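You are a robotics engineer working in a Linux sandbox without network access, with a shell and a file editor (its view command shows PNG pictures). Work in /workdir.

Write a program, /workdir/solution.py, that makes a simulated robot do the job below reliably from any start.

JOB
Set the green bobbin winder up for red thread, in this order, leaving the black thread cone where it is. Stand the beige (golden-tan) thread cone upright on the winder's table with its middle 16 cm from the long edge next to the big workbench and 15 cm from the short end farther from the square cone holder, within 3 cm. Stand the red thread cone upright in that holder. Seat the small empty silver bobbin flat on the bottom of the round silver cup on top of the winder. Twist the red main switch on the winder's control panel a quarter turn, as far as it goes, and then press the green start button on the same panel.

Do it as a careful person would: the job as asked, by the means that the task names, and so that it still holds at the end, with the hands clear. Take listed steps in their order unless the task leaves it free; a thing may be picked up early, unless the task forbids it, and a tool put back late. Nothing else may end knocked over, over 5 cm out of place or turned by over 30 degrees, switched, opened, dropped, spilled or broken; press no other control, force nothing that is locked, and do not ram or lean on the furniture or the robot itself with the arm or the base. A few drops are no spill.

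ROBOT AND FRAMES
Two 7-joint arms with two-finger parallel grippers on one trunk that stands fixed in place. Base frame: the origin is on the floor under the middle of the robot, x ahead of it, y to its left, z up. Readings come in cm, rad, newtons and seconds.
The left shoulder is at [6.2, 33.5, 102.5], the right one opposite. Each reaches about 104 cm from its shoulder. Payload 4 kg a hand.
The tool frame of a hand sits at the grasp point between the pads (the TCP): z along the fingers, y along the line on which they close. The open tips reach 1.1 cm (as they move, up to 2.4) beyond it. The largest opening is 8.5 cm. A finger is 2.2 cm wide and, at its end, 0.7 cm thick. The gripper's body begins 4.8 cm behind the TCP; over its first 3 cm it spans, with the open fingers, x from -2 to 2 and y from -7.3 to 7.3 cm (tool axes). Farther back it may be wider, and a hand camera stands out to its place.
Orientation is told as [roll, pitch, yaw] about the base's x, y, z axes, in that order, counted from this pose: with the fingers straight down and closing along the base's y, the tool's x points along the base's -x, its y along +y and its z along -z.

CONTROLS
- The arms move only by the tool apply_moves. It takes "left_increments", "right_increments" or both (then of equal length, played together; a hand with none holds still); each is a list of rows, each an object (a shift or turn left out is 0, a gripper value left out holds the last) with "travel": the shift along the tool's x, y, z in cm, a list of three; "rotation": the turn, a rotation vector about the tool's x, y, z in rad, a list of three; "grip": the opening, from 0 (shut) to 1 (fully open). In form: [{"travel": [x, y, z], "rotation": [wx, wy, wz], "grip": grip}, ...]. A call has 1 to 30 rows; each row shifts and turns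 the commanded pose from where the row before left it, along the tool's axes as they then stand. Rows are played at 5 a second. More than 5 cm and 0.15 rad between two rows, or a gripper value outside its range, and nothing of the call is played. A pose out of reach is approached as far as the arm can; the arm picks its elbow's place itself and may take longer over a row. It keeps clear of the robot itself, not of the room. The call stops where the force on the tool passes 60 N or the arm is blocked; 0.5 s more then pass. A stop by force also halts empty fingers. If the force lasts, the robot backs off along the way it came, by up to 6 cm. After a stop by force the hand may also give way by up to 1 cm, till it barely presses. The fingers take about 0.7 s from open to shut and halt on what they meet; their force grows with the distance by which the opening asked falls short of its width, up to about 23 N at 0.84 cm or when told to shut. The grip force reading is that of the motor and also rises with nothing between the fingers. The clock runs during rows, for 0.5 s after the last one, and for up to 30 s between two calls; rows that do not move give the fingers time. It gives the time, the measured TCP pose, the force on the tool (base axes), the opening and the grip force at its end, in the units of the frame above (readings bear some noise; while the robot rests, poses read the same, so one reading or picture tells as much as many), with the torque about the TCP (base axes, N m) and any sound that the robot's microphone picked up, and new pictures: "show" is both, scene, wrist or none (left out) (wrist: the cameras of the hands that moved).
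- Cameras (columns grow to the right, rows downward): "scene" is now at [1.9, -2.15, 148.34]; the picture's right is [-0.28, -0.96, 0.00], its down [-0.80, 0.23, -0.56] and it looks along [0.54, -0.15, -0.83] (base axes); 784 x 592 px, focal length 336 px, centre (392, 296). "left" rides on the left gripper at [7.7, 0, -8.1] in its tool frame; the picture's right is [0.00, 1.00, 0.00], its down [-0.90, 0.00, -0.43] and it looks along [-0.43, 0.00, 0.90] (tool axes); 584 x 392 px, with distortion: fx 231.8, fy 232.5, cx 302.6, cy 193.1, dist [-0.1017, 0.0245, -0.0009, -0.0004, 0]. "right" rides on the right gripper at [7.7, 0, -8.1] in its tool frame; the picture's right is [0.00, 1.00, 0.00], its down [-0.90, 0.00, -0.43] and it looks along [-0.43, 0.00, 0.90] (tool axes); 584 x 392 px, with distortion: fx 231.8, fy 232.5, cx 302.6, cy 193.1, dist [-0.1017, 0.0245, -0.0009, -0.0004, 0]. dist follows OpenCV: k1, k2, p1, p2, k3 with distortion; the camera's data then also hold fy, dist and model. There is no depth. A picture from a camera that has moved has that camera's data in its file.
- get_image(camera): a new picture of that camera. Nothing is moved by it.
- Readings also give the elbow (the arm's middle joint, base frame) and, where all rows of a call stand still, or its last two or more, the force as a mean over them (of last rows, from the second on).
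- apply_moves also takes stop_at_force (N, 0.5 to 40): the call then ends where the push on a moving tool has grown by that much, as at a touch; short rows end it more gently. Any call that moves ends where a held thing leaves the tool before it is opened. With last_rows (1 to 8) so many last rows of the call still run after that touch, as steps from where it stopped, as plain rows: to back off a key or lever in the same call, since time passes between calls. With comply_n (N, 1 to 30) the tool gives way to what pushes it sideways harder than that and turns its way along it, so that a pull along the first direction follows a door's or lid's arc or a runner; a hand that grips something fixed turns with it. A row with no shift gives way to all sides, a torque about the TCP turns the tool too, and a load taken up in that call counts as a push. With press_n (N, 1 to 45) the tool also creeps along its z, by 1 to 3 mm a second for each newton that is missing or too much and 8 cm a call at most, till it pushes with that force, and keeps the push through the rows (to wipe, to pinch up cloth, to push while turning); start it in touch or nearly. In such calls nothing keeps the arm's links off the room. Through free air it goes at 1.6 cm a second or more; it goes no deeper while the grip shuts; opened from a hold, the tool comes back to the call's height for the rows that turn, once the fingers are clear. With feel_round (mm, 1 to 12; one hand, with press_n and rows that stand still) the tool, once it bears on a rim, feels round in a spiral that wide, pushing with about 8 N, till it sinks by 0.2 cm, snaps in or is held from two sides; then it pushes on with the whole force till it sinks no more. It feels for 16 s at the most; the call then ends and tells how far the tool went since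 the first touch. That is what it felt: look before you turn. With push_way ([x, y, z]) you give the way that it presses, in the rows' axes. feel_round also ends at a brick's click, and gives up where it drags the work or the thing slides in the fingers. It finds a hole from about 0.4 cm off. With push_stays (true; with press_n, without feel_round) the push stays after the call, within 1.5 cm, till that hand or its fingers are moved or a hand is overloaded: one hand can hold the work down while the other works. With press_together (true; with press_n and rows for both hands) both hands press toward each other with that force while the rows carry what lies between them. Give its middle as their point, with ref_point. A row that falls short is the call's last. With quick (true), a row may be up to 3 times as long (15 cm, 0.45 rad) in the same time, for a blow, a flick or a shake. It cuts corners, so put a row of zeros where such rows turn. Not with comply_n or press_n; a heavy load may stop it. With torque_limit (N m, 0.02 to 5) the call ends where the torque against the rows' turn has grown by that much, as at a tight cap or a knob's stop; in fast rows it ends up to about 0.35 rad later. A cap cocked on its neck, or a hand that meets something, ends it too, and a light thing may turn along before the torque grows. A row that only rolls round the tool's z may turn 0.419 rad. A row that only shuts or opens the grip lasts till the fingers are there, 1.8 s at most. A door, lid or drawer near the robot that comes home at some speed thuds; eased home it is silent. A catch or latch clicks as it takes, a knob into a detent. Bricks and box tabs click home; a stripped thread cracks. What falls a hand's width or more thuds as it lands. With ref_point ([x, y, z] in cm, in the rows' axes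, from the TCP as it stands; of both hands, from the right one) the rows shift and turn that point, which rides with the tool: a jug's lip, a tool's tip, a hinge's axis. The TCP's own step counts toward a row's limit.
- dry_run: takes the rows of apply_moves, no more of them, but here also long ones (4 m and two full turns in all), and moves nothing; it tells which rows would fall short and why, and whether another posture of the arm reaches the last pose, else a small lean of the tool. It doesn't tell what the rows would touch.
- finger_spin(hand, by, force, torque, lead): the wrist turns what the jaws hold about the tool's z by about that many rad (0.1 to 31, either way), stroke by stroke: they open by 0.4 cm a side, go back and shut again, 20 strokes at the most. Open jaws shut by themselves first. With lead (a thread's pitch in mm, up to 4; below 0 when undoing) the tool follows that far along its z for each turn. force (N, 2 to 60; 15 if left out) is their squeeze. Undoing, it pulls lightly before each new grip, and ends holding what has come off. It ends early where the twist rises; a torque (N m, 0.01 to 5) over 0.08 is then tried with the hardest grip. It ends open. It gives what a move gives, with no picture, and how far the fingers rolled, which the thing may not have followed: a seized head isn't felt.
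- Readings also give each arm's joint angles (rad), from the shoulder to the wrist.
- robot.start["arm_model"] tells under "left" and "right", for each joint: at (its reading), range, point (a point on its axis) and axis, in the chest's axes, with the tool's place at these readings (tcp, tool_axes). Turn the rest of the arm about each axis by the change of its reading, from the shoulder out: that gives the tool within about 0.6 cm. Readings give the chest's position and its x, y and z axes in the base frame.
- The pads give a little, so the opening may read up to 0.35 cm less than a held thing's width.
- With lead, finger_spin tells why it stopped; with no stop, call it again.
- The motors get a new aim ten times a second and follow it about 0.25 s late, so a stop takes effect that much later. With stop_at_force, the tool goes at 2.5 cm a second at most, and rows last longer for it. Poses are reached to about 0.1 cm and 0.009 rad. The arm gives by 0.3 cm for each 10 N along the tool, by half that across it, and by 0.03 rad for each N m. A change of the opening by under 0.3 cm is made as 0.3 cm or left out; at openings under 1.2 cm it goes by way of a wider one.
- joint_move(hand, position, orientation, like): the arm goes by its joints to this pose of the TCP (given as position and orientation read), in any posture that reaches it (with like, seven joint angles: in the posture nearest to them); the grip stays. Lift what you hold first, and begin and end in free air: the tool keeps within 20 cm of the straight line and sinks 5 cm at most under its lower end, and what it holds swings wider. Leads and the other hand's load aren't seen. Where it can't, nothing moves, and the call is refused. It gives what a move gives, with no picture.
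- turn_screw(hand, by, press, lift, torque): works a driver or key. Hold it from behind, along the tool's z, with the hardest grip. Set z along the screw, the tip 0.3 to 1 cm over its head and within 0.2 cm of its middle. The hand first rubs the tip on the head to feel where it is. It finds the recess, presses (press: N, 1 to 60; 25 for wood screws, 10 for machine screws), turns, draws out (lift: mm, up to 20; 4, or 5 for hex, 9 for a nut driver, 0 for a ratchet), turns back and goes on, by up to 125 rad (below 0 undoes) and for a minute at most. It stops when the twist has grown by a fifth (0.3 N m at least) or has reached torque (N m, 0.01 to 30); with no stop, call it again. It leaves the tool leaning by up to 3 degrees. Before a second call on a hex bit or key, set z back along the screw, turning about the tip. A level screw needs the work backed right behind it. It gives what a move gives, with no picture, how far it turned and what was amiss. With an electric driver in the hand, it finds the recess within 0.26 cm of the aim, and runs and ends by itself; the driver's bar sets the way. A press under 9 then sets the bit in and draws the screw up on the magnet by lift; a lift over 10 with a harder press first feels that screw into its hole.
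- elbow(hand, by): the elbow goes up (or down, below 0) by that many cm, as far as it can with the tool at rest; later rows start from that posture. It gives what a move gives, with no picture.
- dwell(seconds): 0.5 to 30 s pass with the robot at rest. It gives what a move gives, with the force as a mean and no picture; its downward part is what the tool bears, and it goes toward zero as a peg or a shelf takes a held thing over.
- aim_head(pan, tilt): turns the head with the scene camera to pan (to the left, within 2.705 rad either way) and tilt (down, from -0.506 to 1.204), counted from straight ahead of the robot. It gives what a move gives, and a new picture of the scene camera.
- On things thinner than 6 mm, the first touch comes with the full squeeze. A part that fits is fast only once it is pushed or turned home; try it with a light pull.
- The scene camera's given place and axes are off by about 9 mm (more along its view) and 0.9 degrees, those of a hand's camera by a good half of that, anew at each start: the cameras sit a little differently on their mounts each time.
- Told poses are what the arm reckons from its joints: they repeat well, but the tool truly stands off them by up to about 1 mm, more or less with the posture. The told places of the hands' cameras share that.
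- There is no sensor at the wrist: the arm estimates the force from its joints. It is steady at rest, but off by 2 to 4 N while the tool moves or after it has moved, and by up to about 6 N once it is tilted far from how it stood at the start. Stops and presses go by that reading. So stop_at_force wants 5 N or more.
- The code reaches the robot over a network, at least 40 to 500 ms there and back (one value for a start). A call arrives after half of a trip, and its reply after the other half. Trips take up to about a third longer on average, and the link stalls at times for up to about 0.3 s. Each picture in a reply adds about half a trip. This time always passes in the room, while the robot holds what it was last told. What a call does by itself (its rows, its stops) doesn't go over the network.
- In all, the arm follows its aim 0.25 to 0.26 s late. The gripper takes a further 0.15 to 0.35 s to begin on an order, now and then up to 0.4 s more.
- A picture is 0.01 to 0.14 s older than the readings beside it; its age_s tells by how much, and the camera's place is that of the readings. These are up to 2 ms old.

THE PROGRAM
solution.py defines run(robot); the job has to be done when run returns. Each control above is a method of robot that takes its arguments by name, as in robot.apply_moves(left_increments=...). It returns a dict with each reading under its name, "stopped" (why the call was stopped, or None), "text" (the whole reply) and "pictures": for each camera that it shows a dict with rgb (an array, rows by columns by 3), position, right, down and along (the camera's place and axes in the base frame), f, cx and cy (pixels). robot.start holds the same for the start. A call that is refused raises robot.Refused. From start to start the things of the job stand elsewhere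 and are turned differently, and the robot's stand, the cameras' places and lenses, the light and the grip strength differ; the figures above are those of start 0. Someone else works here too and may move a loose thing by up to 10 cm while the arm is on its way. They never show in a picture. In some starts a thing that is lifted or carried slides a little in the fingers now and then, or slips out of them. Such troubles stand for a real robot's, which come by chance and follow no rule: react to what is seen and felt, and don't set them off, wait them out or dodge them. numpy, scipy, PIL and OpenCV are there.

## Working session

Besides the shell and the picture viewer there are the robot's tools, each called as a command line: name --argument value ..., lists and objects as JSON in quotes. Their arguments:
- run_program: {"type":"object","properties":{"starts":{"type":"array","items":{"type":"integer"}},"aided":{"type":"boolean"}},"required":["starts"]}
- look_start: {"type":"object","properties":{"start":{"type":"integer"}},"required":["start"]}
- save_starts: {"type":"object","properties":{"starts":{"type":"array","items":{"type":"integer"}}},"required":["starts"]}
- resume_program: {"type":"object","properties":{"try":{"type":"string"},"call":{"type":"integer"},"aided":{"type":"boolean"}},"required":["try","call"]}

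Start 0 reads:
time_s: 0.0
left_position: [45.45, 7.13, 111.05]
left_orientation: [0.0, 0.0, 0.0]
left_wrist_force: [0.0, 0.0, 0.0]
left_wrist_torque: [0.0, 0.0, 0.0]
left_width: 8.53
left_finger_force: 0.1
left_joint angles: [0.398, 0.401, -0.297, 1.166, 0.115, 1.59, 2.471]
left_elbow: [21.2, 27.18, 141.29]
right_position: [37.97, -25.98, 113.4]
right_orientation: [0.0, 0.0, -0.004]
right_wrist_force: [0.0, 0.0, 0.0]
right_wrist_torque: [0.0, 0.0, 0.0]
right_width: 8.53
right_finger_force: 0.0
right_joint angles: [2.175, -0.564, 1.225, 1.571, 0.536, 1.752, 2.239]
right_elbow: [19.18, -50.51, 138.4]
chest position: [0.0, 0.01, 102.48]
chest axes: [[1.0, -0.0004, 0.0], [0.0004, 1.0, 0.0], [0.0, 0.0, 1.0]]
head pan, tilt: [-0.279, 0.981]
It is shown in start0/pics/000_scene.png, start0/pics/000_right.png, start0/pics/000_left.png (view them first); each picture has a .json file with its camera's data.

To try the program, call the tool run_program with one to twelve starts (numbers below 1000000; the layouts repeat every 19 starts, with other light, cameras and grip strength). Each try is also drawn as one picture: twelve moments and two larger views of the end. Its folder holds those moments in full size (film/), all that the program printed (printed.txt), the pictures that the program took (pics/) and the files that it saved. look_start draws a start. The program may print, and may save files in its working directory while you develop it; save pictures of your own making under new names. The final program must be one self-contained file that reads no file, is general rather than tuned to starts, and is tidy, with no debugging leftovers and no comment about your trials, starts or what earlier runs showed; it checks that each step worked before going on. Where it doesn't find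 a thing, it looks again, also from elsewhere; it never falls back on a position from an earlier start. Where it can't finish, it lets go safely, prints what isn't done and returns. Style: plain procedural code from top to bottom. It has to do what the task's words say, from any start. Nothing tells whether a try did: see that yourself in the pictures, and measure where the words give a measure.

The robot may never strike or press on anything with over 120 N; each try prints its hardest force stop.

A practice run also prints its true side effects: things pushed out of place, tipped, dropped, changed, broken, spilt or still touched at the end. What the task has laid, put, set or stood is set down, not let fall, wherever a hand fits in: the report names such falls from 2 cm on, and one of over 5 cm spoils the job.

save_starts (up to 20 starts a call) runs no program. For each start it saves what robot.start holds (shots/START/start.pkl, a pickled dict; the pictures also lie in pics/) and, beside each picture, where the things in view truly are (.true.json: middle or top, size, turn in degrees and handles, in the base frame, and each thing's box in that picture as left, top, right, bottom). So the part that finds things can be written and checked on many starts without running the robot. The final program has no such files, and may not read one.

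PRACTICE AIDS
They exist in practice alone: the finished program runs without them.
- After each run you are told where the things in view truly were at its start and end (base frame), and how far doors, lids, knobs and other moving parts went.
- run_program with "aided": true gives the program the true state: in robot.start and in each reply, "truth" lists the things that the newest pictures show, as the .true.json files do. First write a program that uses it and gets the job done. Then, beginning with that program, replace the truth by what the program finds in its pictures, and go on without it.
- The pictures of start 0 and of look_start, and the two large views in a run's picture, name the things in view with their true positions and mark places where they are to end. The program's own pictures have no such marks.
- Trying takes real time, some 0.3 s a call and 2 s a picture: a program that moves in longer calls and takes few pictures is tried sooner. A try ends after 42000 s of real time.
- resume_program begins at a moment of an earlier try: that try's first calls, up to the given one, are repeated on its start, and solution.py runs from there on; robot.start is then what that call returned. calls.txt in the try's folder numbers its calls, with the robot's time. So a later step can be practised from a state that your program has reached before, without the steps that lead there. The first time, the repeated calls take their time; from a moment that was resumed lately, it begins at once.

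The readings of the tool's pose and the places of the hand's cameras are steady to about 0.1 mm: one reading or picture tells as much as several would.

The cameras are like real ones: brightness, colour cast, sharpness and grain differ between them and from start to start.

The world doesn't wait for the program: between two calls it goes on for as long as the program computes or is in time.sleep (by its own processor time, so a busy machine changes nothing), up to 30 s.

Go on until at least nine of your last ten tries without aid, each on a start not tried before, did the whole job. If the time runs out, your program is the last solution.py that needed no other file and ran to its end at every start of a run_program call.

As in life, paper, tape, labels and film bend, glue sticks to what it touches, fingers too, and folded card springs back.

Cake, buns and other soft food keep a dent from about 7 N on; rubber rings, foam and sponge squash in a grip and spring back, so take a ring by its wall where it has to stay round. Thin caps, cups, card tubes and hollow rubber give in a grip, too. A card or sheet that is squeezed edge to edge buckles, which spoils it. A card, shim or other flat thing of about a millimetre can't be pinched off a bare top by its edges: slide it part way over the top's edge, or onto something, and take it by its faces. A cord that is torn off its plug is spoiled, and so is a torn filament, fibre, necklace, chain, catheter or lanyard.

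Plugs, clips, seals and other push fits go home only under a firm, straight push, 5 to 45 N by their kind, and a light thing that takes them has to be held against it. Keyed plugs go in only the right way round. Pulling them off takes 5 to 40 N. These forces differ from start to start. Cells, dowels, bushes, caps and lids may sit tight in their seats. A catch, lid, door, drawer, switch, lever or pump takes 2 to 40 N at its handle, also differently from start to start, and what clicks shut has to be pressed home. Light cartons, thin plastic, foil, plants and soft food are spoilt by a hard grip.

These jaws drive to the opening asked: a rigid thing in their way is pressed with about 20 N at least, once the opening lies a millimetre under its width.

```bash
cd /workdir; ls -laR . | head -50; cat start0/pics/*.json; nproc; python3 -c "import cv2, numpy, scipy; print(cv2.__version__, numpy.__version__, scipy.__version__)"
```

```text
.:
total 16
drwxr-xr-x  4 agent agent 4096 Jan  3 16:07 .
drwxr-xr-x 22 root  root  4096 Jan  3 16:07 ..
drwxr-xr-x  2 agent agent 4096 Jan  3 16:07 pics
drwxr-xr-x  3 agent agent 4096 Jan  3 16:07 start0

./pics:
total 8
drwxr-xr-x 2 agent agent 4096 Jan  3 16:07 .
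drwxr-xr-x 4 agent agent 4096 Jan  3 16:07 ..

./start0:
total 12
drwxr-xr-x 3 agent agent 4096 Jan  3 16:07 .
drwxr-xr-x 4 agent agent 4096 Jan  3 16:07 ..
drwxr-xr-x 2 agent agent 4096 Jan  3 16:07 pics

./start0/pics:
total 1336
drwxr-xr-x 2 agent agent   4096 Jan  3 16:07 .
drwxr-xr-x 3 agent agent   4096 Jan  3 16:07 ..
-rw-r--r-- 1 agent agent    273 Jan  1  1970 000_left.json
-rw-r--r-- 1 agent agent 341325 Jan  1  1970 000_left.png
-rw-r--r-- 1 agent agent    273 Jan  1  1970 000_right.json
-rw-r--r-- 1 agent agent 371299 Jan  1  1970 000_right.png
-rw-r--r-- 1 agent agent    195 Jan  1  1970 000_scene.json
-rw-r--r-- 1 agent agent 628758 Jan  1  1970 000_scene.png
{"position": [37.82, 7.12, 119.22], "right": [0.0013, 1.0, 0.0005], "down": [0.9028, -0.0014, 0.4301], "along": [0.4301, -0.0001, -0.9028], "f": 231.8, "cx": 302.6, "cy": 193.1, "fy": 232.5, "dist": [-0.1017, 0.0245, -0.0009, -0.0004, 0], "model": "radial", "age_s": 0.038}{"position": [30.3, -25.92, 121.63], "right": [0.0034, 1.0, 0.0018], "down": [0.9028, -0.0038, 0.4301], "along": [0.4301, 0.0001, -0.9028], "f": 231.8, "cx": 302.6, "cy": 193.1, "fy": 232.5, "dist": [-0.1017, 0.0245, -0.0009, -0.0004, 0], "model": "radial", "age_s": 0.055}{"position": [1.9, -2.15, 148.34], "right": [-0.2764, -0.9611, 0.0], "down": [-0.7983, 0.2296, -0.5568], "along": [0.5351, -0.1539, -0.8307], "f": 335.7, "cx": 392.0, "cy": 296.0, "age_s": 0.052}2
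4.12.0 2.3.5 1.16.1
```

View /workdir/start0/pics/000_scene.png

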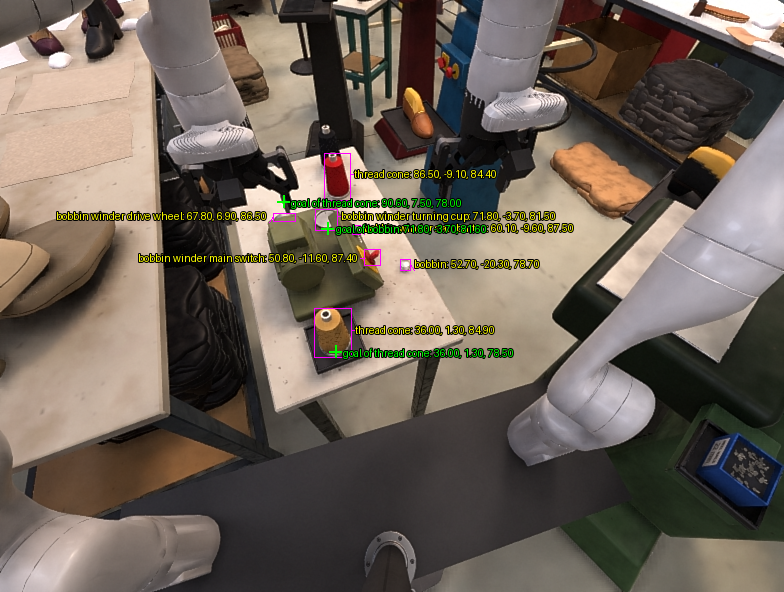

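View /workdir/start0/pics/000_right.png

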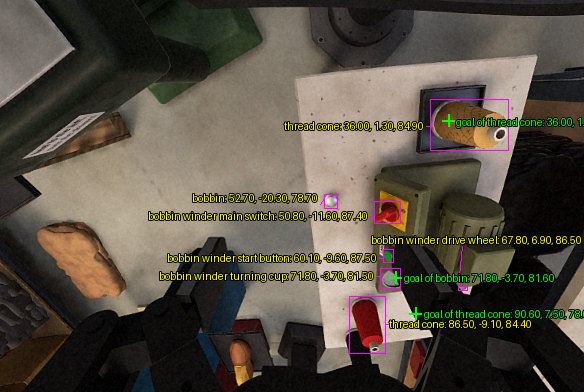

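View /workdir/start0/pics/000_left.png

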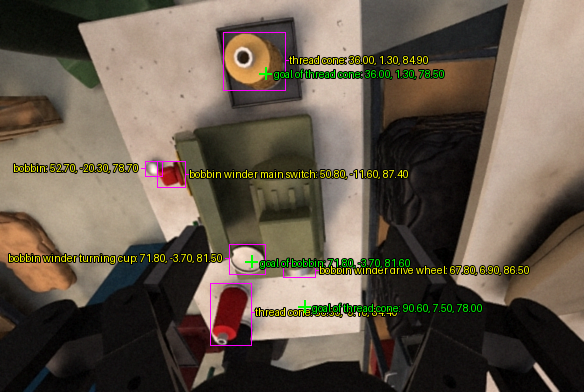

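save_starts --starts '[0,1,2,3,4,5,6,7,8,9,10,11,12,13,14,15,16,17,18]'

```text
shots/0: start.pkl, pics/000_scene.true.json, pics/000_right.true.json, pics/000_left.true.json
shots/1: start.pkl, pics/000_scene.true.json, pics/000_right.true.json, pics/000_left.true.json
shots/2: start.pkl, pics/000_scene.true.json, pics/000_right.true.json, pics/000_left.true.json
shots/3: start.pkl, pics/000_scene.true.json, pics/000_right.true.json, pics/000_left.true.json
shots/4: start.pkl, pics/000_scene.true.json, pics/000_right.true.json, pics/000_left.true.json
shots/5: start.pkl, pics/000_scene.true.json, pics/000_right.true.json, pics/000_left.true.json
shots/6: start.pkl, pics/000_scene.true.json, pics/000_right.true.json, pics/000_left.true.json
shots/7: start.pkl, pics/000_scene.true.json, pics/000_right.true.json, pics/000_left.true.json
shots/8: start.pkl, pics/000_scene.true.json, pics/000_right.true.json, pics/000_left.true.json
shots/9: start.pkl, pics/000_scene.true.json, pics/000_right.true.json, pics/000_left.true.json
shots/10: start.pkl, pics/000_scene.true.json, pics/000_right.true.json, pics/000_left.true.json
shots/11: start.pkl, pics/000_scene.true.json, pics/000_right.true.json, pics/000_left.true.json
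shots/12: start.pkl, pics/000_scene.true.json, pics/000_right.true.json, pics/000_left.true.json
shots/13: start.pkl, pics/000_scene.true.json, pics/000_right.true.json, pics/000_left.true.json
shots/14: start.pkl, pics/000_scene.true.json, pics/000_right.true.json, pics/000_left.true.json
shots/15: start.pkl, pics/000_scene.true.json, pics/000_right.true.json, pics/000_left.true.json
shots/16: start.pkl, pics/000_scene.true.json, pics/000_right.true.json, pics/000_left.true.json
shots/17: start.pkl, pics/000_scene.true.json, pics/000_right.true.json, pics/000_left.true.json
shots/18: start.pkl, pics/000_scene.true.json, pics/000_right.true.json, pics/000_left.true.json
```

```bash
cd /workdir; ls shots/0 shots/0/pics; cat shots/0/pics/000_scene.true.json; echo; python3 -c "
import pickle
s=pickle.load(open('shots/0/start.pkl','rb'))
for k,v in s.items():
    if k=='pictures':
        for c,p in v.items(): print(c,{a:(b if a!='rgb' else b.shape) for a,b in p.items()})
    else: print(k,v)
"
```

```text
shots/0:
pics
start.pkl

shots/0/pics:
000_left.json
000_left.png
000_left.true.json
000_right.json
000_right.png
000_right.true.json
000_scene.json
000_scene.png
000_scene.true.json
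{"time_s": 0.0, "things": [{"name": "thread cone", "centre": [36.0, 1.3, 84.9], "size": [7.2, 6.8, 12.8], "yaw": 6.0, "tilt": 0, "foot_top_z": [78.5, 91.3], "box": [314, 308, 351, 357]}, {"name": "winder table", "top": [66.5, -1.3, 78.0], "size": [74.0, 38.0], "yaw": -174.0}, {"name": "thread cone", "centre": [86.5, -9.1, 84.4], "size": [7.2, 6.8, 12.8], "yaw": 67.0, "tilt": 0, "foot_top_z": [78.0, 90.8], "box": [324, 153, 350, 200]}, {"name": "bobbin winder cone holder", "top": [36.0, 1.3, 78.5], "size": [10.0, 10.0], "yaw": 6.0}, {"name": "bobbin", "centre": [52.7, -20.3, 78.7], "size": [2.6, 2.5, 1.4], "yaw": 79.0, "tilt": 0, "foot_top_z": [78.0, 79.4], "box": [400, 259, 410, 270]}, {"name": "bobbin winder cup", "top": [71.8, -3.7, 81.6], "size": [4.6, 4.6], "yaw": 6.0}, {"name": "bobbin winder main switch", "centre": [50.8, -11.6, 87.4], "handles": [[50.9, -12.2, 87.7]], "moves": "turns", "axis": [-0.1, 0.86, -0.5], "pivot": [50.7, -10.1, 86.5], "now": -0.0, "shut_open": [0.0, 90.0], "box": [364, 249, 380, 265]}, {"name": "bobbin winder start button", "centre": [60.1, -9.6, 87.5], "moves": "slides", "axis": [-0.1, 0.86, -0.5], "now": -0.0, "shut_open": [0.0, 0.4], "box": [352, 225, 360, 234]}, {"name": "bobbin winder drive wheel", "centre": [67.8, 6.9, 86.5], "moves": "turns", "axis": [0.99, 0.11, 0.0], "pivot": [67.6, 6.9, 86.5], "now": -0.0, "shut_open": [0.0, 360.0], "box": [273, 213, 295, 221]}, {"name": "bobbin winder turning cup", "centre": [71.8, -3.7, 81.5], "moves": "turns", "axis": [0.0, 0.0, 1.0], "pivot": [71.8, -3.7, 81.2], "now": 0.0, "shut_open": [0.0, 360.0], "box": [315, 209, 337, 230]}]}
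stopped None
text time_s: 0.0
left_position: [45.45, 7.13, 111.05]
left_orientation: [0.0, 0.0, 0.0]
left_wrist_force: [0.0, 0.0, 0.0]
left_wrist_torque: [0.0, 0.0, 0.0]
left_width: 8.53
left_finger_force: 0.1
left_joint angles: [0.398, 0.401, -0.297, 1.166, 0.115, 1.59, 2.471]
left_elbow: [21.2, 27.18, 141.29]
right_position: [37.97, -25.98, 113.4]
right_orientation: [0.0, 0.0, -0.004]
right_wrist_force: [0.0, 0.0, 0.0]
right_wrist_torque: [0.0, 0.0, 0.0]
right_width: 8.53
right_finger_force: 0.0
right_joint angles: [2.175, -0.564, 1.225, 1.571, 0.536, 1.752, 2.239]
right_elbow: [19.18, -50.51, 138.4]
chest position: [0.0, 0.01, 102.48]
chest axes: [[1.0, -0.0004, 0.0], [0.0004, 1.0, 0.0], [0.0, 0.0, 1.0]]
head pan, tilt: [-0.279, 0.981]
time_s 0.0
left_position [45.45, 7.13, 111.05]
left_orientation [0.0, 0.0, 0.0]
left_wrist_force [0.0, 0.0, 0.0]
left_wrist_torque [0.0, 0.0, 0.0]
left_width 8.53
left_finger_force 0.1
left_joint angles [0.398, 0.401, -0.297, 1.166, 0.115, 1.59, 2.471]
left_elbow [21.2, 27.18, 141.29]
right_position [37.97, -25.98, 113.4]
right_orientation [0.0, 0.0, -0.004]
right_wrist_force [0.0, 0.0, 0.0]
right_wrist_torque [0.0, 0.0, 0.0]
right_width 8.53
right_finger_force 0.0
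right_joint angles [2.175, -0.564, 1.225, 1.571, 0.536, 1.752, 2.239]
right_elbow [19.18, -50.51, 138.4]
chest position [0.0, 0.01, 102.48]
chest axes [[1.0, -0.0004, 0.0], [0.0004, 1.0, 0.0], [0.0, 0.0, 1.0]]
head pan, tilt [-0.279, 0.981]
scene {'position': array([  1.9 ,  -2.15, 148.34]), 'right': array([-0.2764, -0.9611,  0.    ]), 'down': array([-0.7983,  0.2296, -0.5568]), 'along': array([ 0.5351, -0.1539, -0.8307]), 'f': 335.7, 'cx': 392.0, 'cy': 296.0, 'age_s': 0.052, 'rgb': (592, 784, 3)}
right {'position': array([ 30.3 , -25.92, 121.63]), 'right': array([0.0034, 1.    , 0.0018]), 'down': array([ 0.9028, -0.0038,  0.4301]), 'along': array([ 4.301e-01,  1.000e-04, -9.028e-01]), 'f': 231.8, 'cx': 302.6, 'cy': 193.1, 'fy': 232.5, 'dist': array([-0.1017,  0.0245, -0.0009, -0.0004,  0.    ]), 'model': 'radial', 'age_s': 0.055, 'rgb': (392, 584, 3)}
left {'position': array([ 37.82,   7.12, 119.22]), 'right': array([1.3e-03, 1.0e+00, 5.0e-04]), 'down': array([ 0.9028, -0.0014,  0.4301]), 'along': array([ 4.301e-01, -1.000e-04, -9.028e-01]), 'f': 231.8, 'cx': 302.6, 'cy': 193.1, 'fy': 232.5, 'dist': array([-0.1017,  0.0245, -0.0009, -0.0004,  0.    ]), 'model': 'radial', 'age_s': 0.038, 'rgb': (392, 584, 3)}
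arm_model {'left': {'at': [0.39811, 0.40143, -0.29688, 1.16518, 0.11449, 1.59034, 2.47156], 'range': [[-3.05433, 3.05433], [-2.19911, 2.19911], [-3.05433, 3.05433], [0.03491, 2.53073], [-3.05433, 3.05433], [-2.04204, 2.04204], [-3.05433, 3.05433]], 'point': [[6.0, 33.0, -12.84], [6.21, 33.5, 0.0], [14.03, 30.9, 19.36], [21.22, 27.21, 38.8], [37.15, 13.77, 39.29], [45.44, 7.18, 39.5], [45.43, 7.16, 22.75]], 'axis': [[0.0, 0.0, -1.0], [0.3877, 0.9218, 0.0], [0.3602, -0.1515, 0.9205], [0.6189, 0.7771, -0.1143], [0.7835, -0.6211, 0.0198], [0.6212, 0.7836, 0.0], [0.0001, -0.0002, -1.0]], 'slides': [False, False, False, False, False, False, False], 'tcp': [45.44, 7.16, 8.55], 'tool_axes': [[-1.0, 0.0003, -0.0001], [0.0003, 1.0, -0.0002], [0.0001, -0.0002, -1.0]]}, 'right': {'at': [2.17503, -0.56304, 1.2247, 1.57149, 0.53564, 1.75179, 2.23838], 'range': [[-3.05433, 3.05433], [-2.19911, 2.19911], [-3.05433, 3.05433], [0.03491, 2.53073], [-3.05433, 3.05433], [-2.04204, 2.04204], [-3.05433, 3.05433]], 'point': [[6.0, -33.0, -12.84], [6.44, -32.69, 0.0], [13.35, -41.57, 17.79], [19.26, -50.52, 35.9], [31.53, -34.16, 39.98], [37.99, -25.98, 41.9], [37.98, -25.96, 25.15]], 'axis': [[0.0, 0.0, 1.0], [-0.8229, -0.5682, 0.0], [-0.3033, 0.4392, -0.8456], [-0.7312, 0.4618, 0.5021], [-0.6109, -0.7708, -0.1806], [-0.7837, 0.6211, 0.0002], [-0.0002, -0.0006, 1.0]], 'slides': [False, False, False, False, False, False, False], 'tcp': [37.98, -25.95, 10.95], 'tool_axes': [[-1.0, 0.0025, -0.0002], [0.0025, 1.0, 0.0006], [0.0002, 0.0006, -1.0]]}}
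```

```bash
cd /workdir; cat > dump.py <<'E'
import json,pickle,sys,glob
for i in range(19):
    s=pickle.load(open(f'shots/{i}/start.pkl','rb'))
    th={}
    for c in ['scene','left','right']:
        for t in json.load(open(f'shots/{i}/pics/000_{c}.true.json'))['things']:
            p=t.get('centre',t.get('top'))
            th.setdefault((t['name'],tuple(p)),[t,[]])[1].append(c[0])
    print('==',i,s['left_position'],s['right_position'],s['head pan, tilt'],s['chest position'], s['pictures']['scene']['position'], s['pictures']['scene']['f'])
    for (n,p),(t,cs) in sorted(th.items()):
        print('   ',n,p,t.get('size'),t.get('yaw'),t.get('axis',''),t.get('now',''),cs)
E
python3 dump.py
```

```text
== 0 [45.45, 7.13, 111.05] [37.97, -25.98, 113.4] [-0.279, 0.981] [0.0, 0.01, 102.48] [  1.9   -2.15 148.34] 335.7
    bobbin (52.7, -20.3, 78.7) [2.6, 2.5, 1.4] 79.0   ['s', 'l', 'r']
    bobbin winder cone holder (36.0, 1.3, 78.5) [10.0, 10.0] 6.0   ['s', 'l', 'r']
    bobbin winder cup (71.8, -3.7, 81.6) [4.6, 4.6] 6.0   ['s', 'l', 'r']
    bobbin winder drive wheel (67.8, 6.9, 86.5) None None [0.99, 0.11, 0.0] -0.0 ['s', 'l', 'r']
    bobbin winder main switch (50.8, -11.6, 87.4) None None [-0.1, 0.86, -0.5] -0.0 ['s', 'l', 'r']
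    bobbin winder start button (60.1, -9.6, 87.5) None None [-0.1, 0.86, -0.5] -0.0 ['s', 'l', 'r']
    bobbin winder turning cup (71.8, -3.7, 81.5) None None [0.0, 0.0, 1.0] 0.0 ['s', 'l', 'r']
    thread cone (36.0, 1.3, 84.9) [7.2, 6.8, 12.8] 6.0   ['s', 'l', 'r']
    thread cone (86.5, -9.1, 84.4) [7.2, 6.8, 12.8] 67.0   ['s', 'l', 'r']
    winder table (66.5, -1.3, 78.0) [74.0, 38.0] -174.0   ['s', 'l', 'r']
== 1 [45.17, -8.59, 106.76] [39.4, -56.09, 107.37] [-0.682, 0.976] [-0.01, -0.01, 102.47] [  0.48  -4.93 148.37] 298.6
    bagged pair (55.6, 30.7, 104.5) [32.0, 24.0, 9.0] 71.0   ['s', 'l', 'r']
    bagged pair (61.0, 20.0, 93.4) [32.0, 24.0, 9.0] -19.0   ['s', 'l', 'r']
    bobbin (77.8, -27.6, 78.7) [2.6, 2.5, 1.4] -53.0   ['s', 'l', 'r']
    bobbin winder cone holder (32.6, -29.8, 78.5) [10.0, 10.0] 1.0   ['s', 'l', 'r']
    bobbin winder cup (67.7, -38.1, 81.6) [4.6, 4.6] 1.0   ['s', 'l', 'r']
    bobbin winder drive wheel (64.8, -27.2, 86.5) None None [1.0, 0.02, 0.0] -0.0 ['s', 'l', 'r']
    bobbin winder main switch (46.1, -44.0, 87.4) None None [-0.02, 0.87, -0.5] -0.0 ['s', 'l', 'r']
    bobbin winder turning cup (67.7, -38.1, 81.5) None None [0.0, 0.0, 1.0] 0.0 ['s', 'l', 'r']
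    thread cone (32.6, -29.8, 84.9) [7.2, 6.8, 12.8] 1.0   ['s', 'l', 'r']
    thread cone (83.0, -43.1, 84.4) [7.2, 6.8, 12.8] -56.0   ['s', 'l', 'r']
== 2 [45.34, 7.71, 107.11] [42.04, -34.53, 114.66] [-0.524, 0.932] [-0.0, 0.01, 102.48] [  1.45  -4.06 148.72] 354.7
    bagged pair (64.1, 42.3, 93.4) [32.0, 24.0, 9.0] -21.0   ['s', 'l', 'r']
    bobbin (76.2, -22.6, 78.7) [2.6, 2.5, 1.4] -33.0   ['s', 'l', 'r']
    bobbin winder cone holder (34.1, -6.7, 78.5) [10.0, 10.0] -1.0   ['s', 'l', 'r']
    bobbin winder cup (69.0, -16.0, 81.6) [4.6, 4.6] -1.0   ['s', 'l', 'r']
    bobbin winder drive wheel (66.4, -5.0, 86.5) None None [1.0, -0.01, 0.0] -0.0 ['s', 'l', 'r']
    bobbin winder main switch (47.3, -21.3, 87.4) None None [0.01, 0.87, -0.5] -0.0 ['s', 'l', 'r']
    bobbin winder start button (56.7, -20.5, 87.5) None None [0.01, 0.87, -0.5] -0.0 ['s', 'l', 'r']
    bobbin winder turning cup (69.0, -16.0, 81.5) None None [0.0, 0.0, 1.0] 0.0 ['s', 'l', 'r']
    thread cone (34.1, -6.7, 84.9) [7.2, 6.8, 12.8] -1.0   ['s', 'l', 'r']
    thread cone (81.3, -31.8, 84.4) [7.2, 6.8, 12.8] -18.0   ['s', 'l', 'r']
    winder table (64.1, -13.0, 78.0) [74.0, 38.0] 179.0   ['s', 'l', 'r']
== 3 [43.91, 13.66, 111.0] [36.72, -27.65, 113.75] [0.106, 0.887] [-0.0, 0.01, 102.49] [  2.79   0.89 149.11] 351.9
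    bobbin (63.5, -17.6, 78.7) [2.6, 2.5, 1.4] 156.0   ['s', 'l', 'r']
    bobbin winder cone holder (38.4, 1.3, 78.5) [10.0, 10.0] 0.0   ['s', 'l', 'r']
    bobbin winder cup (73.3, -8.0, 81.6) [4.6, 4.6] 0.0   ['s', 'l', 'r']
    bobbin winder drive wheel (70.6, 3.0, 86.5) None None [1.0, -0.01, 0.0] -0.0 ['s', 'l', 'r']
    bobbin winder main switch (51.5, -13.3, 87.4) None None [0.01, 0.87, -0.5] -0.0 ['s', 'l', 'r']
    bobbin winder start button (61.0, -12.5, 87.5) None None [0.01, 0.87, -0.5] -0.0 ['s', 'l', 'r']
    thread cone (38.4, 1.3, 84.9) [7.2, 6.8, 12.8] 0.0   ['s', 'l', 'r']
    thread cone (92.0, -19.3, 84.4) [7.2, 6.8, 12.8] 70.0   ['s', 'l', 'r']
    winder table (68.3, -5.0, 78.0) [74.0, 38.0] 180.0   ['s', 'l', 'r']
== 4 [44.0, 13.33, 113.54] [40.19, -22.17, 115.89] [0.065, 0.939] [0.01, 0.01, 102.49] [  2.48   0.52 148.66] 300.1
    bagged pair (57.7, 51.5, 93.4) [32.0, 24.0, 9.0] -15.0   ['s', 'l', 'r']
    bobbin (55.4, -19.2, 78.7) [2.6, 2.5, 1.4] -37.0   ['s', 'l', 'r']
    bobbin winder cup (68.5, -6.0, 81.6) [4.6, 4.6] 5.0   ['s', 'l', 'r']
    bobbin winder drive wheel (64.8, 4.7, 86.5) None None [1.0, 0.09, 0.0] -0.0 ['s', 'l', 'r']
    bobbin winder main switch (47.4, -13.4, 87.4) None None [-0.08, 0.86, -0.5] -0.0 ['s', 'l', 'r']
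    bobbin winder start button (56.7, -11.7, 87.5) None None [-0.08, 0.86, -0.5] -0.0 ['s', 'l', 'r']
    bobbin winder turning cup (68.5, -6.0, 81.5) None None [0.0, 0.0, 1.0] 0.0 ['s', 'l', 'r']
    thread cone (32.8, -0.2, 84.9) [7.2, 6.8, 12.8] 5.0   ['s', 'l', 'r']
    thread cone (85.7, -20.0, 84.4) [7.2, 6.8, 12.8] 45.0   ['s', 'l', 'r']
    winder table (63.2, -3.5, 78.0) [74.0, 38.0] -175.0   ['s', 'l', 'r']
== 5 [54.05, 5.39, 111.88] [37.59, -26.46, 113.6] [0.08, 0.908] [-0.02, -0.0, 102.48] [  2.67   0.67 148.92] 355.2
    bobbin (50.5, -26.4, 78.7) [2.6, 2.5, 1.4] -51.0   ['s', 'l', 'r']
    bobbin winder cup (68.6, -10.8, 81.6) [4.6, 4.6] 3.0   ['s', 'l', 'r']
    bobbin winder drive wheel (65.2, 0.1, 86.5) None None [1.0, 0.05, 0.0] -0.0 ['s', 'l', 'r']
    bobbin winder main switch (47.2, -17.4, 87.4) None None [-0.05, 0.86, -0.5] -0.0 ['s', 'l', 'r']
    bobbin winder start button (56.5, -16.0, 87.5) None None [-0.05, 0.86, -0.5] -0.0 ['s', 'l', 'r']
    bobbin winder turning cup (68.6, -10.8, 81.5) None None [0.0, 0.0, 1.0] 0.0 ['s', 'l', 'r']
    thread cone (33.1, -3.6, 84.9) [7.2, 6.8, 12.8] 3.0   ['s', 'l', 'r']
    thread cone (73.0, -26.9, 84.4) [7.2, 6.8, 12.8] 96.0   ['s', 'l', 'r']
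    winder table (63.4, -8.0, 78.0) [74.0, 38.0] -177.0   ['s', 'l', 'r']
== 6 [45.92, 2.56, 117.73] [41.18, -35.54, 113.52] [-0.3, 0.946] [-0.01, 0.01, 102.49] [  2.08  -2.37 148.61] 295.4
    bobbin (75.8, -23.2, 78.7) [2.6, 2.5, 1.4] 124.0   ['s', 'l', 'r']
    bobbin winder cup (70.8, -18.1, 81.6) [4.6, 4.6] 3.0   ['s', 'l', 'r']
    bobbin winder drive wheel (67.4, -7.3, 86.5) None None [1.0, 0.06, 0.0] -0.0 ['s', 'l', 'r']
    bobbin winder main switch (49.4, -24.9, 87.4) None None [-0.05, 0.86, -0.5] -0.0 ['s', 'l', 'r']
    bobbin winder start button (58.8, -23.4, 87.5) None None [-0.05, 0.86, -0.5] -0.0 ['s', 'l', 'r']
    thread cone (35.3, -11.3, 84.9) [7.2, 6.8, 12.8] 3.0   ['s', 'l', 'r']
    thread cone (89.2, -22.1, 84.4) [7.2, 6.8, 12.8] -130.0   ['s', 'l', 'r']
    winder table (65.6, -15.4, 78.0) [74.0, 38.0] -177.0   ['s', 'l', 'r']
== 7 [51.9, 45.13, 104.73] [33.74, -51.24, 116.31] [-0.497, 0.85] [-0.01, 0.01, 102.46] [  2.01  -4.13 149.41] 374.5
    bobbin (52.2, -50.0, 78.7) [2.6, 2.5, 1.4] -47.0   ['s', 'l', 'r']
    bobbin winder cone holder (86.7, -16.5, 78.5) [10.0, 10.0] -131.0   ['s', 'l', 'r']
    bobbin winder cup (56.9, -37.0, 81.6) [4.6, 4.6] -131.0   ['s', 'l', 'r']
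    bobbin winder main switch (67.1, -17.0, 87.4) None None [0.65, -0.57, -0.5] -0.0 ['s', 'l', 'r']
    bobbin winder start button (61.6, -24.7, 87.5) None None [0.65, -0.57, -0.5] -0.0 ['s', 'l', 'r']
    bobbin winder turning cup (56.9, -37.0, 81.5) None None [0.0, 0.0, 1.0] 0.0 ['s', 'l', 'r']
    nail box (82.5, 52.4, 92.7) [7.0, 6.0, 4.5] -21.0   ['s', 'l', 'r']
    thread cone (31.7, -52.1, 84.4) [7.2, 6.8, 12.8] -41.0   ['s', 'l', 'r']
    thread cone (39.7, -45.5, 84.4) [7.2, 6.8, 12.8] 75.0   ['s', 'l', 'r']
    thread cone (86.7, -16.5, 84.9) [7.2, 6.8, 12.8] -131.0   ['s', 'l', 'r']
    winder table (62.5, -35.2, 78.0) [74.0, 38.0] 49.0   ['s', 'l', 'r']
== 8 [54.29, 0.86, 109.17] [38.79, -45.06, 113.51] [-0.445, 0.981] [-0.0, -0.01, 102.47] [  1.43  -3.35 148.32] 295.7
    bagged pair (68.5, 36.1, 93.4) [32.0, 24.0, 9.0] -16.0   ['s', 'l', 'r']
    bobbin (64.0, -33.7, 78.7) [2.6, 2.5, 1.4] 59.0   ['s', 'l', 'r']
    bobbin winder cone holder (42.5, -15.2, 78.5) [10.0, 10.0] 4.0   ['s', 'l', 'r']
    bobbin winder cup (78.1, -21.7, 81.6) [4.6, 4.6] 4.0   ['s', 'l', 'r']
    bobbin winder drive wheel (74.6, -10.9, 86.5) None None [1.0, 0.07, 0.0] -0.0 ['s', 'l', 'r']
    bobbin winder main switch (56.8, -28.7, 87.4) None None [-0.06, 0.86, -0.5] -0.0 ['s', 'l', 'r']
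    bobbin winder start button (66.1, -27.1, 87.5) None None [-0.06, 0.86, -0.5] -0.0 ['s', 'l', 'r']
    bobbin winder turning cup (78.1, -21.7, 81.5) None None [0.0, 0.0, 1.0] 0.0 ['s', 'l', 'r']
    thread cone (42.5, -15.2, 84.9) [7.2, 6.8, 12.8] 4.0   ['s', 'l', 'r']
    thread cone (88.9, -30.0, 84.4) [7.2, 6.8, 12.8] -21.0   ['s', 'l', 'r']
== 9 [45.44, 6.64, 112.7] [42.44, -38.89, 113.25] [0.061, 0.82] [-0.0, 0.01, 102.49] [  3.22   0.54 149.66] 297.6
    bobbin (81.2, -28.1, 78.7) [2.6, 2.5, 1.4] -166.0   ['s', 'l', 'r']
    bobbin winder cone holder (41.9, -6.8, 78.5) [10.0, 10.0] 0.0   ['s', 'l', 'r']
    bobbin winder cup (76.9, -16.0, 81.6) [4.6, 4.6] 0.0   ['s', 'l', 'r']
    bobbin winder drive wheel (74.2, -5.0, 86.5) None None [1.0, -0.01, 0.0] -0.0 ['s', 'l', 'r']
    bobbin winder main switch (55.2, -21.3, 87.4) None None [0.0, 0.87, -0.5] -0.0 ['s', 'l', 'r']
    bobbin winder start button (64.6, -20.5, 87.5) None None [0.0, 0.87, -0.5] -0.0 ['s', 'l', 'r']
    thread cone (41.9, -6.8, 84.9) [7.2, 6.8, 12.8] 0.0   ['s', 'l', 'r']
    thread cone (94.1, -17.2, 84.4) [7.2, 6.8, 12.8] 163.0   ['s', 'l', 'r']
    winder table (71.9, -12.9, 78.0) [74.0, 38.0] 180.0   ['s', 'l', 'r']
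== 10 [36.56, 8.81, 116.91] [41.82, -19.03, 113.43] [0.007, 0.899] [-0.01, -0.01, 102.51] [2.7500e+00 6.0000e-02 1.4899e+02] 340.5
    bobbin (73.2, -5.4, 78.7) [2.6, 2.5, 1.4] 118.0   ['s', 'l', 'r']
    bobbin winder cone holder (33.8, 6.4, 78.5) [10.0, 10.0] 4.0   ['s', 'l', 'r']
    bobbin winder cup (69.3, -0.3, 81.6) [4.6, 4.6] 4.0   ['s', 'l', 'r']
    bobbin winder drive wheel (65.9, 10.5, 86.5) None None [1.0, 0.06, 0.0] -0.0 ['s', 'l', 'r']
    bobbin winder main switch (48.0, -7.2, 87.4) None None [-0.05, 0.86, -0.5] -0.0 ['s', 'l', 'r']
    bobbin winder start button (57.3, -5.7, 87.5) None None [-0.05, 0.86, -0.5] -0.0 ['s', 'l', 'r']
    thread cone (33.8, 6.4, 84.9) [7.2, 6.8, 12.8] 4.0   ['s', 'l', 'r']
    thread cone (81.4, -12.8, 84.4) [7.2, 6.8, 12.8] 150.0   ['s', 'l', 'r']
    winder table (64.1, 2.3, 78.0) [74.0, 38.0] -176.0   ['s', 'l', 'r']
== 11 [54.29, 1.81, 111.7] [44.74, -43.93, 112.13] [-0.368, 0.827] [0.01, 0.01, 102.49] [  2.61  -3.16 149.61] 293.5
    bobbin (62.7, -26.1, 78.7) [2.6, 2.5, 1.4] 159.0   ['s', 'l', 'r']
    bobbin winder cone holder (38.5, -8.6, 78.5) [10.0, 10.0] 2.0   ['s', 'l', 'r']
    bobbin winder cup (73.8, -16.5, 81.6) [4.6, 4.6] 2.0   ['s', 'l', 'r']
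    bobbin winder drive wheel (70.7, -5.6, 86.5) None None [1.0, 0.03, 0.0] -0.0 ['s', 'l', 'r']
    bobbin winder main switch (52.3, -22.7, 87.4) None None [-0.03, 0.87, -0.5] -0.0 ['s', 'l', 'r']
    bobbin winder start button (61.7, -21.5, 87.5) None None [-0.03, 0.87, -0.5] -0.0 ['s', 'l', 'r']
    bobbin winder turning cup (73.8, -16.5, 81.5) None None [0.0, 0.0, 1.0] 0.0 ['s', 'l', 'r']
    thread cone (38.5, -8.6, 84.9) [7.2, 6.8, 12.8] 2.0   ['s', 'l', 'r']
    thread cone (87.9, -22.1, 84.4) [7.2, 6.8, 12.8] -60.0   ['s', 'l', 'r']
    winder table (68.7, -13.7, 78.0) [74.0, 38.0] -178.0   ['s', 'l', 'r']
== 12 [43.2, 15.74, 110.29] [40.87, -21.05, 115.04] [0.042, 0.993] [-0.01, -0.01, 102.48] [  2.1    0.32 148.23] 327.5
    bobbin (64.3, -19.9, 78.7) [2.6, 2.5, 1.4] -87.0   ['s', 'l', 'r']
    bobbin winder cup (75.1, -2.7, 81.6) [4.6, 4.6] 6.0   ['s', 'l', 'r']
    bobbin winder drive wheel (71.3, 8.0, 86.5) None None [1.0, 0.1, 0.0] -0.0 ['s', 'l', 'r']
    bobbin winder main switch (54.0, -10.3, 87.4) None None [-0.08, 0.86, -0.5] -0.0 ['s', 'l', 'r']
    bobbin winder start button (63.3, -8.5, 87.5) None None [-0.08, 0.86, -0.5] -0.0 ['s', 'l', 'r']
    thread cone (39.4, 2.8, 84.9) [7.2, 6.8, 12.8] 6.0   ['s', 'l', 'r']
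    thread cone (89.4, -5.7, 84.4) [7.2, 6.8, 12.8] 121.0   ['s', 'l', 'r']
    winder table (69.8, -0.2, 78.0) [74.0, 38.0] -174.0   ['s', 'l', 'r']
== 13 [45.37, -7.79, 104.65] [34.62, -48.55, 110.84] [-0.812, 0.895] [0.01, -0.0, 102.49] [  0.17  -6.08 149.03] 329.2
    bagged pair (67.0, 23.5, 93.4) [32.0, 24.0, 9.0] -22.0   ['s', 'l', 'r']
    bobbin (72.8, -42.3, 78.7) [2.6, 2.5, 1.4] -149.0   ['s', 'l', 'r']
    bobbin winder cup (70.9, -34.9, 81.6) [4.6, 4.6] -2.0   ['s', 'l', 'r']
    bobbin winder drive wheel (68.5, -23.8, 86.5) None None [1.0, -0.03, 0.0] -0.0 ['s', 'l', 'r']
    bobbin winder main switch (49.1, -39.8, 87.4) None None [0.02, 0.87, -0.5] -0.0 ['s', 'l', 'r']
    bobbin winder start button (58.5, -39.1, 87.5) None None [0.02, 0.87, -0.5] -0.0 ['s', 'l', 'r']
    bobbin winder turning cup (70.9, -34.9, 81.5) None None [0.0, 0.0, 1.0] 0.0 ['s', 'l', 'r']
    thread cone (36.2, -25.0, 84.9) [7.2, 6.8, 12.8] -2.0   ['s', 'l', 'r']
    thread cone (82.5, -48.4, 84.4) [7.2, 6.8, 12.8] 164.0   ['s', 'l', 'r']
== 14 [53.98, -6.22, 108.1] [39.1, -46.43, 110.81] [-0.403, 0.997] [-0.01, -0.0, 102.48] [  1.46  -3.01 148.2 ] 300.9
    bagged pair (52.9, 35.1, 104.5) [32.0, 24.0, 9.0] 74.0   ['s', 'l', 'r']
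    bagged pair (59.0, 24.8, 93.4) [32.0, 24.0, 9.0] -16.0   ['s', 'l', 'r']
    bobbin (77.8, -23.8, 78.7) [2.6, 2.5, 1.4] 25.0   ['s', 'l', 'r']
    bobbin winder cone holder (33.8, -26.8, 78.5) [10.0, 10.0] 5.0   ['s', 'l', 'r']
    bobbin winder cup (69.4, -32.8, 81.6) [4.6, 4.6] 5.0   ['s', 'l', 'r']
    bobbin winder drive wheel (65.7, -22.1, 86.5) None None [1.0, 0.08, 0.0] -0.0 ['s', 'l', 'r']
    bobbin winder main switch (48.2, -40.1, 87.4) None None [-0.07, 0.86, -0.5] -0.0 ['s', 'l', 'r']
    bobbin winder start button (57.5, -38.4, 87.5) None None [-0.07, 0.86, -0.5] -0.0 ['s', 'l', 'r']
    bobbin winder turning cup (69.4, -32.8, 81.5) None None [0.0, 0.0, 1.0] 0.0 ['s', 'l', 'r']
    thread cone (33.8, -26.8, 84.9) [7.2, 6.8, 12.8] 5.0   ['s', 'l', 'r']
    thread cone (83.0, -46.5, 84.4) [7.2, 6.8, 12.8] -83.0   ['s', 'l', 'r']
== 15 [54.22, 3.08, 106.77] [36.59, -27.89, 117.43] [-0.162, 0.981] [-0.01, 0.03, 102.48] [  2.11  -1.27 148.32] 297.5
    bagged pair (67.9, 42.3, 93.4) [32.0, 24.0, 9.0] -19.0   ['s', 'l', 'r']
    bobbin (67.5, -27.9, 78.7) [2.6, 2.5, 1.4] 134.0   ['s', 'l', 'r']
    bobbin winder cup (74.9, -15.8, 81.6) [4.6, 4.6] 1.0   ['s', 'l', 'r']
    bobbin winder drive wheel (71.8, -4.9, 86.5) None None [1.0, 0.03, 0.0] -0.0 ['s', 'l', 'r']
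    bobbin winder main switch (53.3, -21.9, 87.4) None None [-0.02, 0.87, -0.5] -0.0 ['s', 'l', 'r']
    bobbin winder start button (62.7, -20.7, 87.5) None None [-0.02, 0.87, -0.5] -0.0 ['s', 'l', 'r']
    bobbin winder turning cup (74.9, -15.8, 81.5) None None [0.0, 0.0, 1.0] 0.0 ['s', 'l', 'r']
    thread cone (39.6, -7.7, 84.9) [7.2, 6.8, 12.8] 1.0   ['s', 'l', 'r']
    thread cone (80.1, -30.2, 84.4) [7.2, 6.8, 12.8] 70.0   ['s', 'l', 'r']
    winder table (69.8, -13.0, 78.0) [74.0, 38.0] -179.0   ['s', 'l', 'r']
== 16 [45.23, 8.33, 108.42] [42.54, -33.82, 111.98] [-0.147, 1.018] [-0.01, 0.0, 102.5] [  1.85  -1.1  148.06] 296.4
    bagged pair (65.0, 45.6, 93.4) [32.0, 24.0, 9.0] -24.0   ['s', 'l', 'r']
    bobbin (56.1, -28.6, 78.7) [2.6, 2.5, 1.4] 138.0   ['s', 'l', 'r']
    bobbin winder cone holder (32.7, -1.9, 78.5) [10.0, 10.0] -3.0   ['s', 'l', 'r']
    bobbin winder cup (67.1, -12.9, 81.6) [4.6, 4.6] -3.0   ['s', 'l', 'r']
    bobbin winder drive wheel (65.0, -1.8, 86.5) None None [1.0, -0.06, 0.0] -0.0 ['s', 'l', 'r']
    bobbin winder main switch (45.1, -17.1, 87.4) None None [0.05, 0.86, -0.5] -0.0 ['s', 'l', 'r']
    bobbin winder start button (54.6, -16.8, 87.5) None None [0.05, 0.86, -0.5] -0.0 ['s', 'l', 'r']
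    bobbin winder turning cup (67.1, -12.9, 81.5) None None [0.0, 0.0, 1.0] 0.0 ['s', 'l', 'r']
    thread cone (32.7, -1.9, 84.9) [7.2, 6.8, 12.8] -3.0   ['s', 'l', 'r']
    thread cone (83.6, -21.9, 84.4) [7.2, 6.8, 12.8] 158.0   ['s', 'l', 'r']
    winder table (62.3, -9.6, 78.0) [74.0, 38.0] 177.0   ['s', 'l', 'r']
== 17 [45.48, 6.67, 110.79] [45.13, -43.58, 107.35] [-0.354, 1.005] [0.01, -0.0, 102.46] [  1.55  -2.65 148.14] 313.8
    bagged pair (57.8, 46.8, 104.5) [32.0, 24.0, 9.0] 76.0   ['s', 'l', 'r']
    bagged pair (64.3, 36.7, 93.4) [32.0, 24.0, 9.0] -14.0   ['s', 'l', 'r']
    bobbin (67.4, -31.8, 78.7) [2.6, 2.5, 1.4] 4.0   ['s', 'l', 'r']
    bobbin winder cone holder (41.0, -15.8, 78.5) [10.0, 10.0] 7.0   ['s', 'l', 'r']
    bobbin winder cup (76.8, -20.5, 81.6) [4.6, 4.6] 7.0   ['s', 'l', 'r']
    bobbin winder drive wheel (72.7, -9.9, 86.5) None None [0.99, 0.12, 0.0] -0.0 ['s', 'l', 'r']
    bobbin winder main switch (55.9, -28.5, 87.4) None None [-0.1, 0.86, -0.5] -0.0 ['s', 'l', 'r']
    bobbin winder start button (65.1, -26.5, 87.5) None None [-0.1, 0.86, -0.5] -0.0 ['s', 'l', 'r']
    thread cone (41.0, -15.8, 84.9) [7.2, 6.8, 12.8] 7.0   ['s', 'l', 'r']
    thread cone (95.0, -19.0, 84.4) [7.2, 6.8, 12.8] 132.0   ['s', 'l', 'r']
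== 18 [43.71, 14.29, 107.09] [41.27, -20.25, 111.33] [0.14, 0.925] [0.0, 0.0, 102.49] [  2.5    1.15 148.78] 321.0
    bagged pair (59.4, 54.1, 93.4) [32.0, 24.0, 9.0] -18.0   ['s', 'l', 'r']
    bobbin (47.8, -14.3, 78.7) [2.6, 2.5, 1.4] -26.0   ['s', 'l', 'r']
    bobbin winder cone holder (31.9, 3.6, 78.5) [10.0, 10.0] 2.0   ['s', 'l', 'r']
    bobbin winder cup (67.2, -4.0, 81.6) [4.6, 4.6] 2.0   ['s', 'l', 'r']
    bobbin winder drive wheel (64.1, 6.9, 86.5) None None [1.0, 0.04, 0.0] -0.0 ['s', 'l', 'r']
    bobbin winder main switch (45.8, -10.3, 87.4) None None [-0.03, 0.87, -0.5] -0.0 ['s', 'l', 'r']
    bobbin winder start button (55.1, -9.0, 87.5) None None [-0.03, 0.87, -0.5] -0.0 ['s', 'l', 'r']
    bobbin winder turning cup (67.2, -4.0, 81.5) None None [0.0, 0.0, 1.0] 0.0 ['s', 'l', 'r']
    thread cone (31.9, 3.6, 84.9) [7.2, 6.8, 12.8] 2.0   ['s', 'l', 'r']
    thread cone (84.0, -7.7, 84.4) [7.2, 6.8, 12.8] -167.0   ['s', 'l', 'r']
    winder table (62.1, -1.2, 78.0) [74.0, 38.0] -178.0   ['s', 'l', 'r']
```

```bash
cd /workdir; mkdir -p v; python3 -c "
import cv2,numpy as np
for k in range(0,19,4):
    ims=[cv2.imread(f'shots/{i}/pics/000_scene.png') for i in range(k,min(k+4,19))]
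    while len(ims)<4: ims.append(ims[0]*0)
    cv2.imwrite(f'v/sc{k}.png',np.vstack([np.hstack(ims[:2]),np.hstack(ims[2:])]))
"
```

```text
(no output)
```

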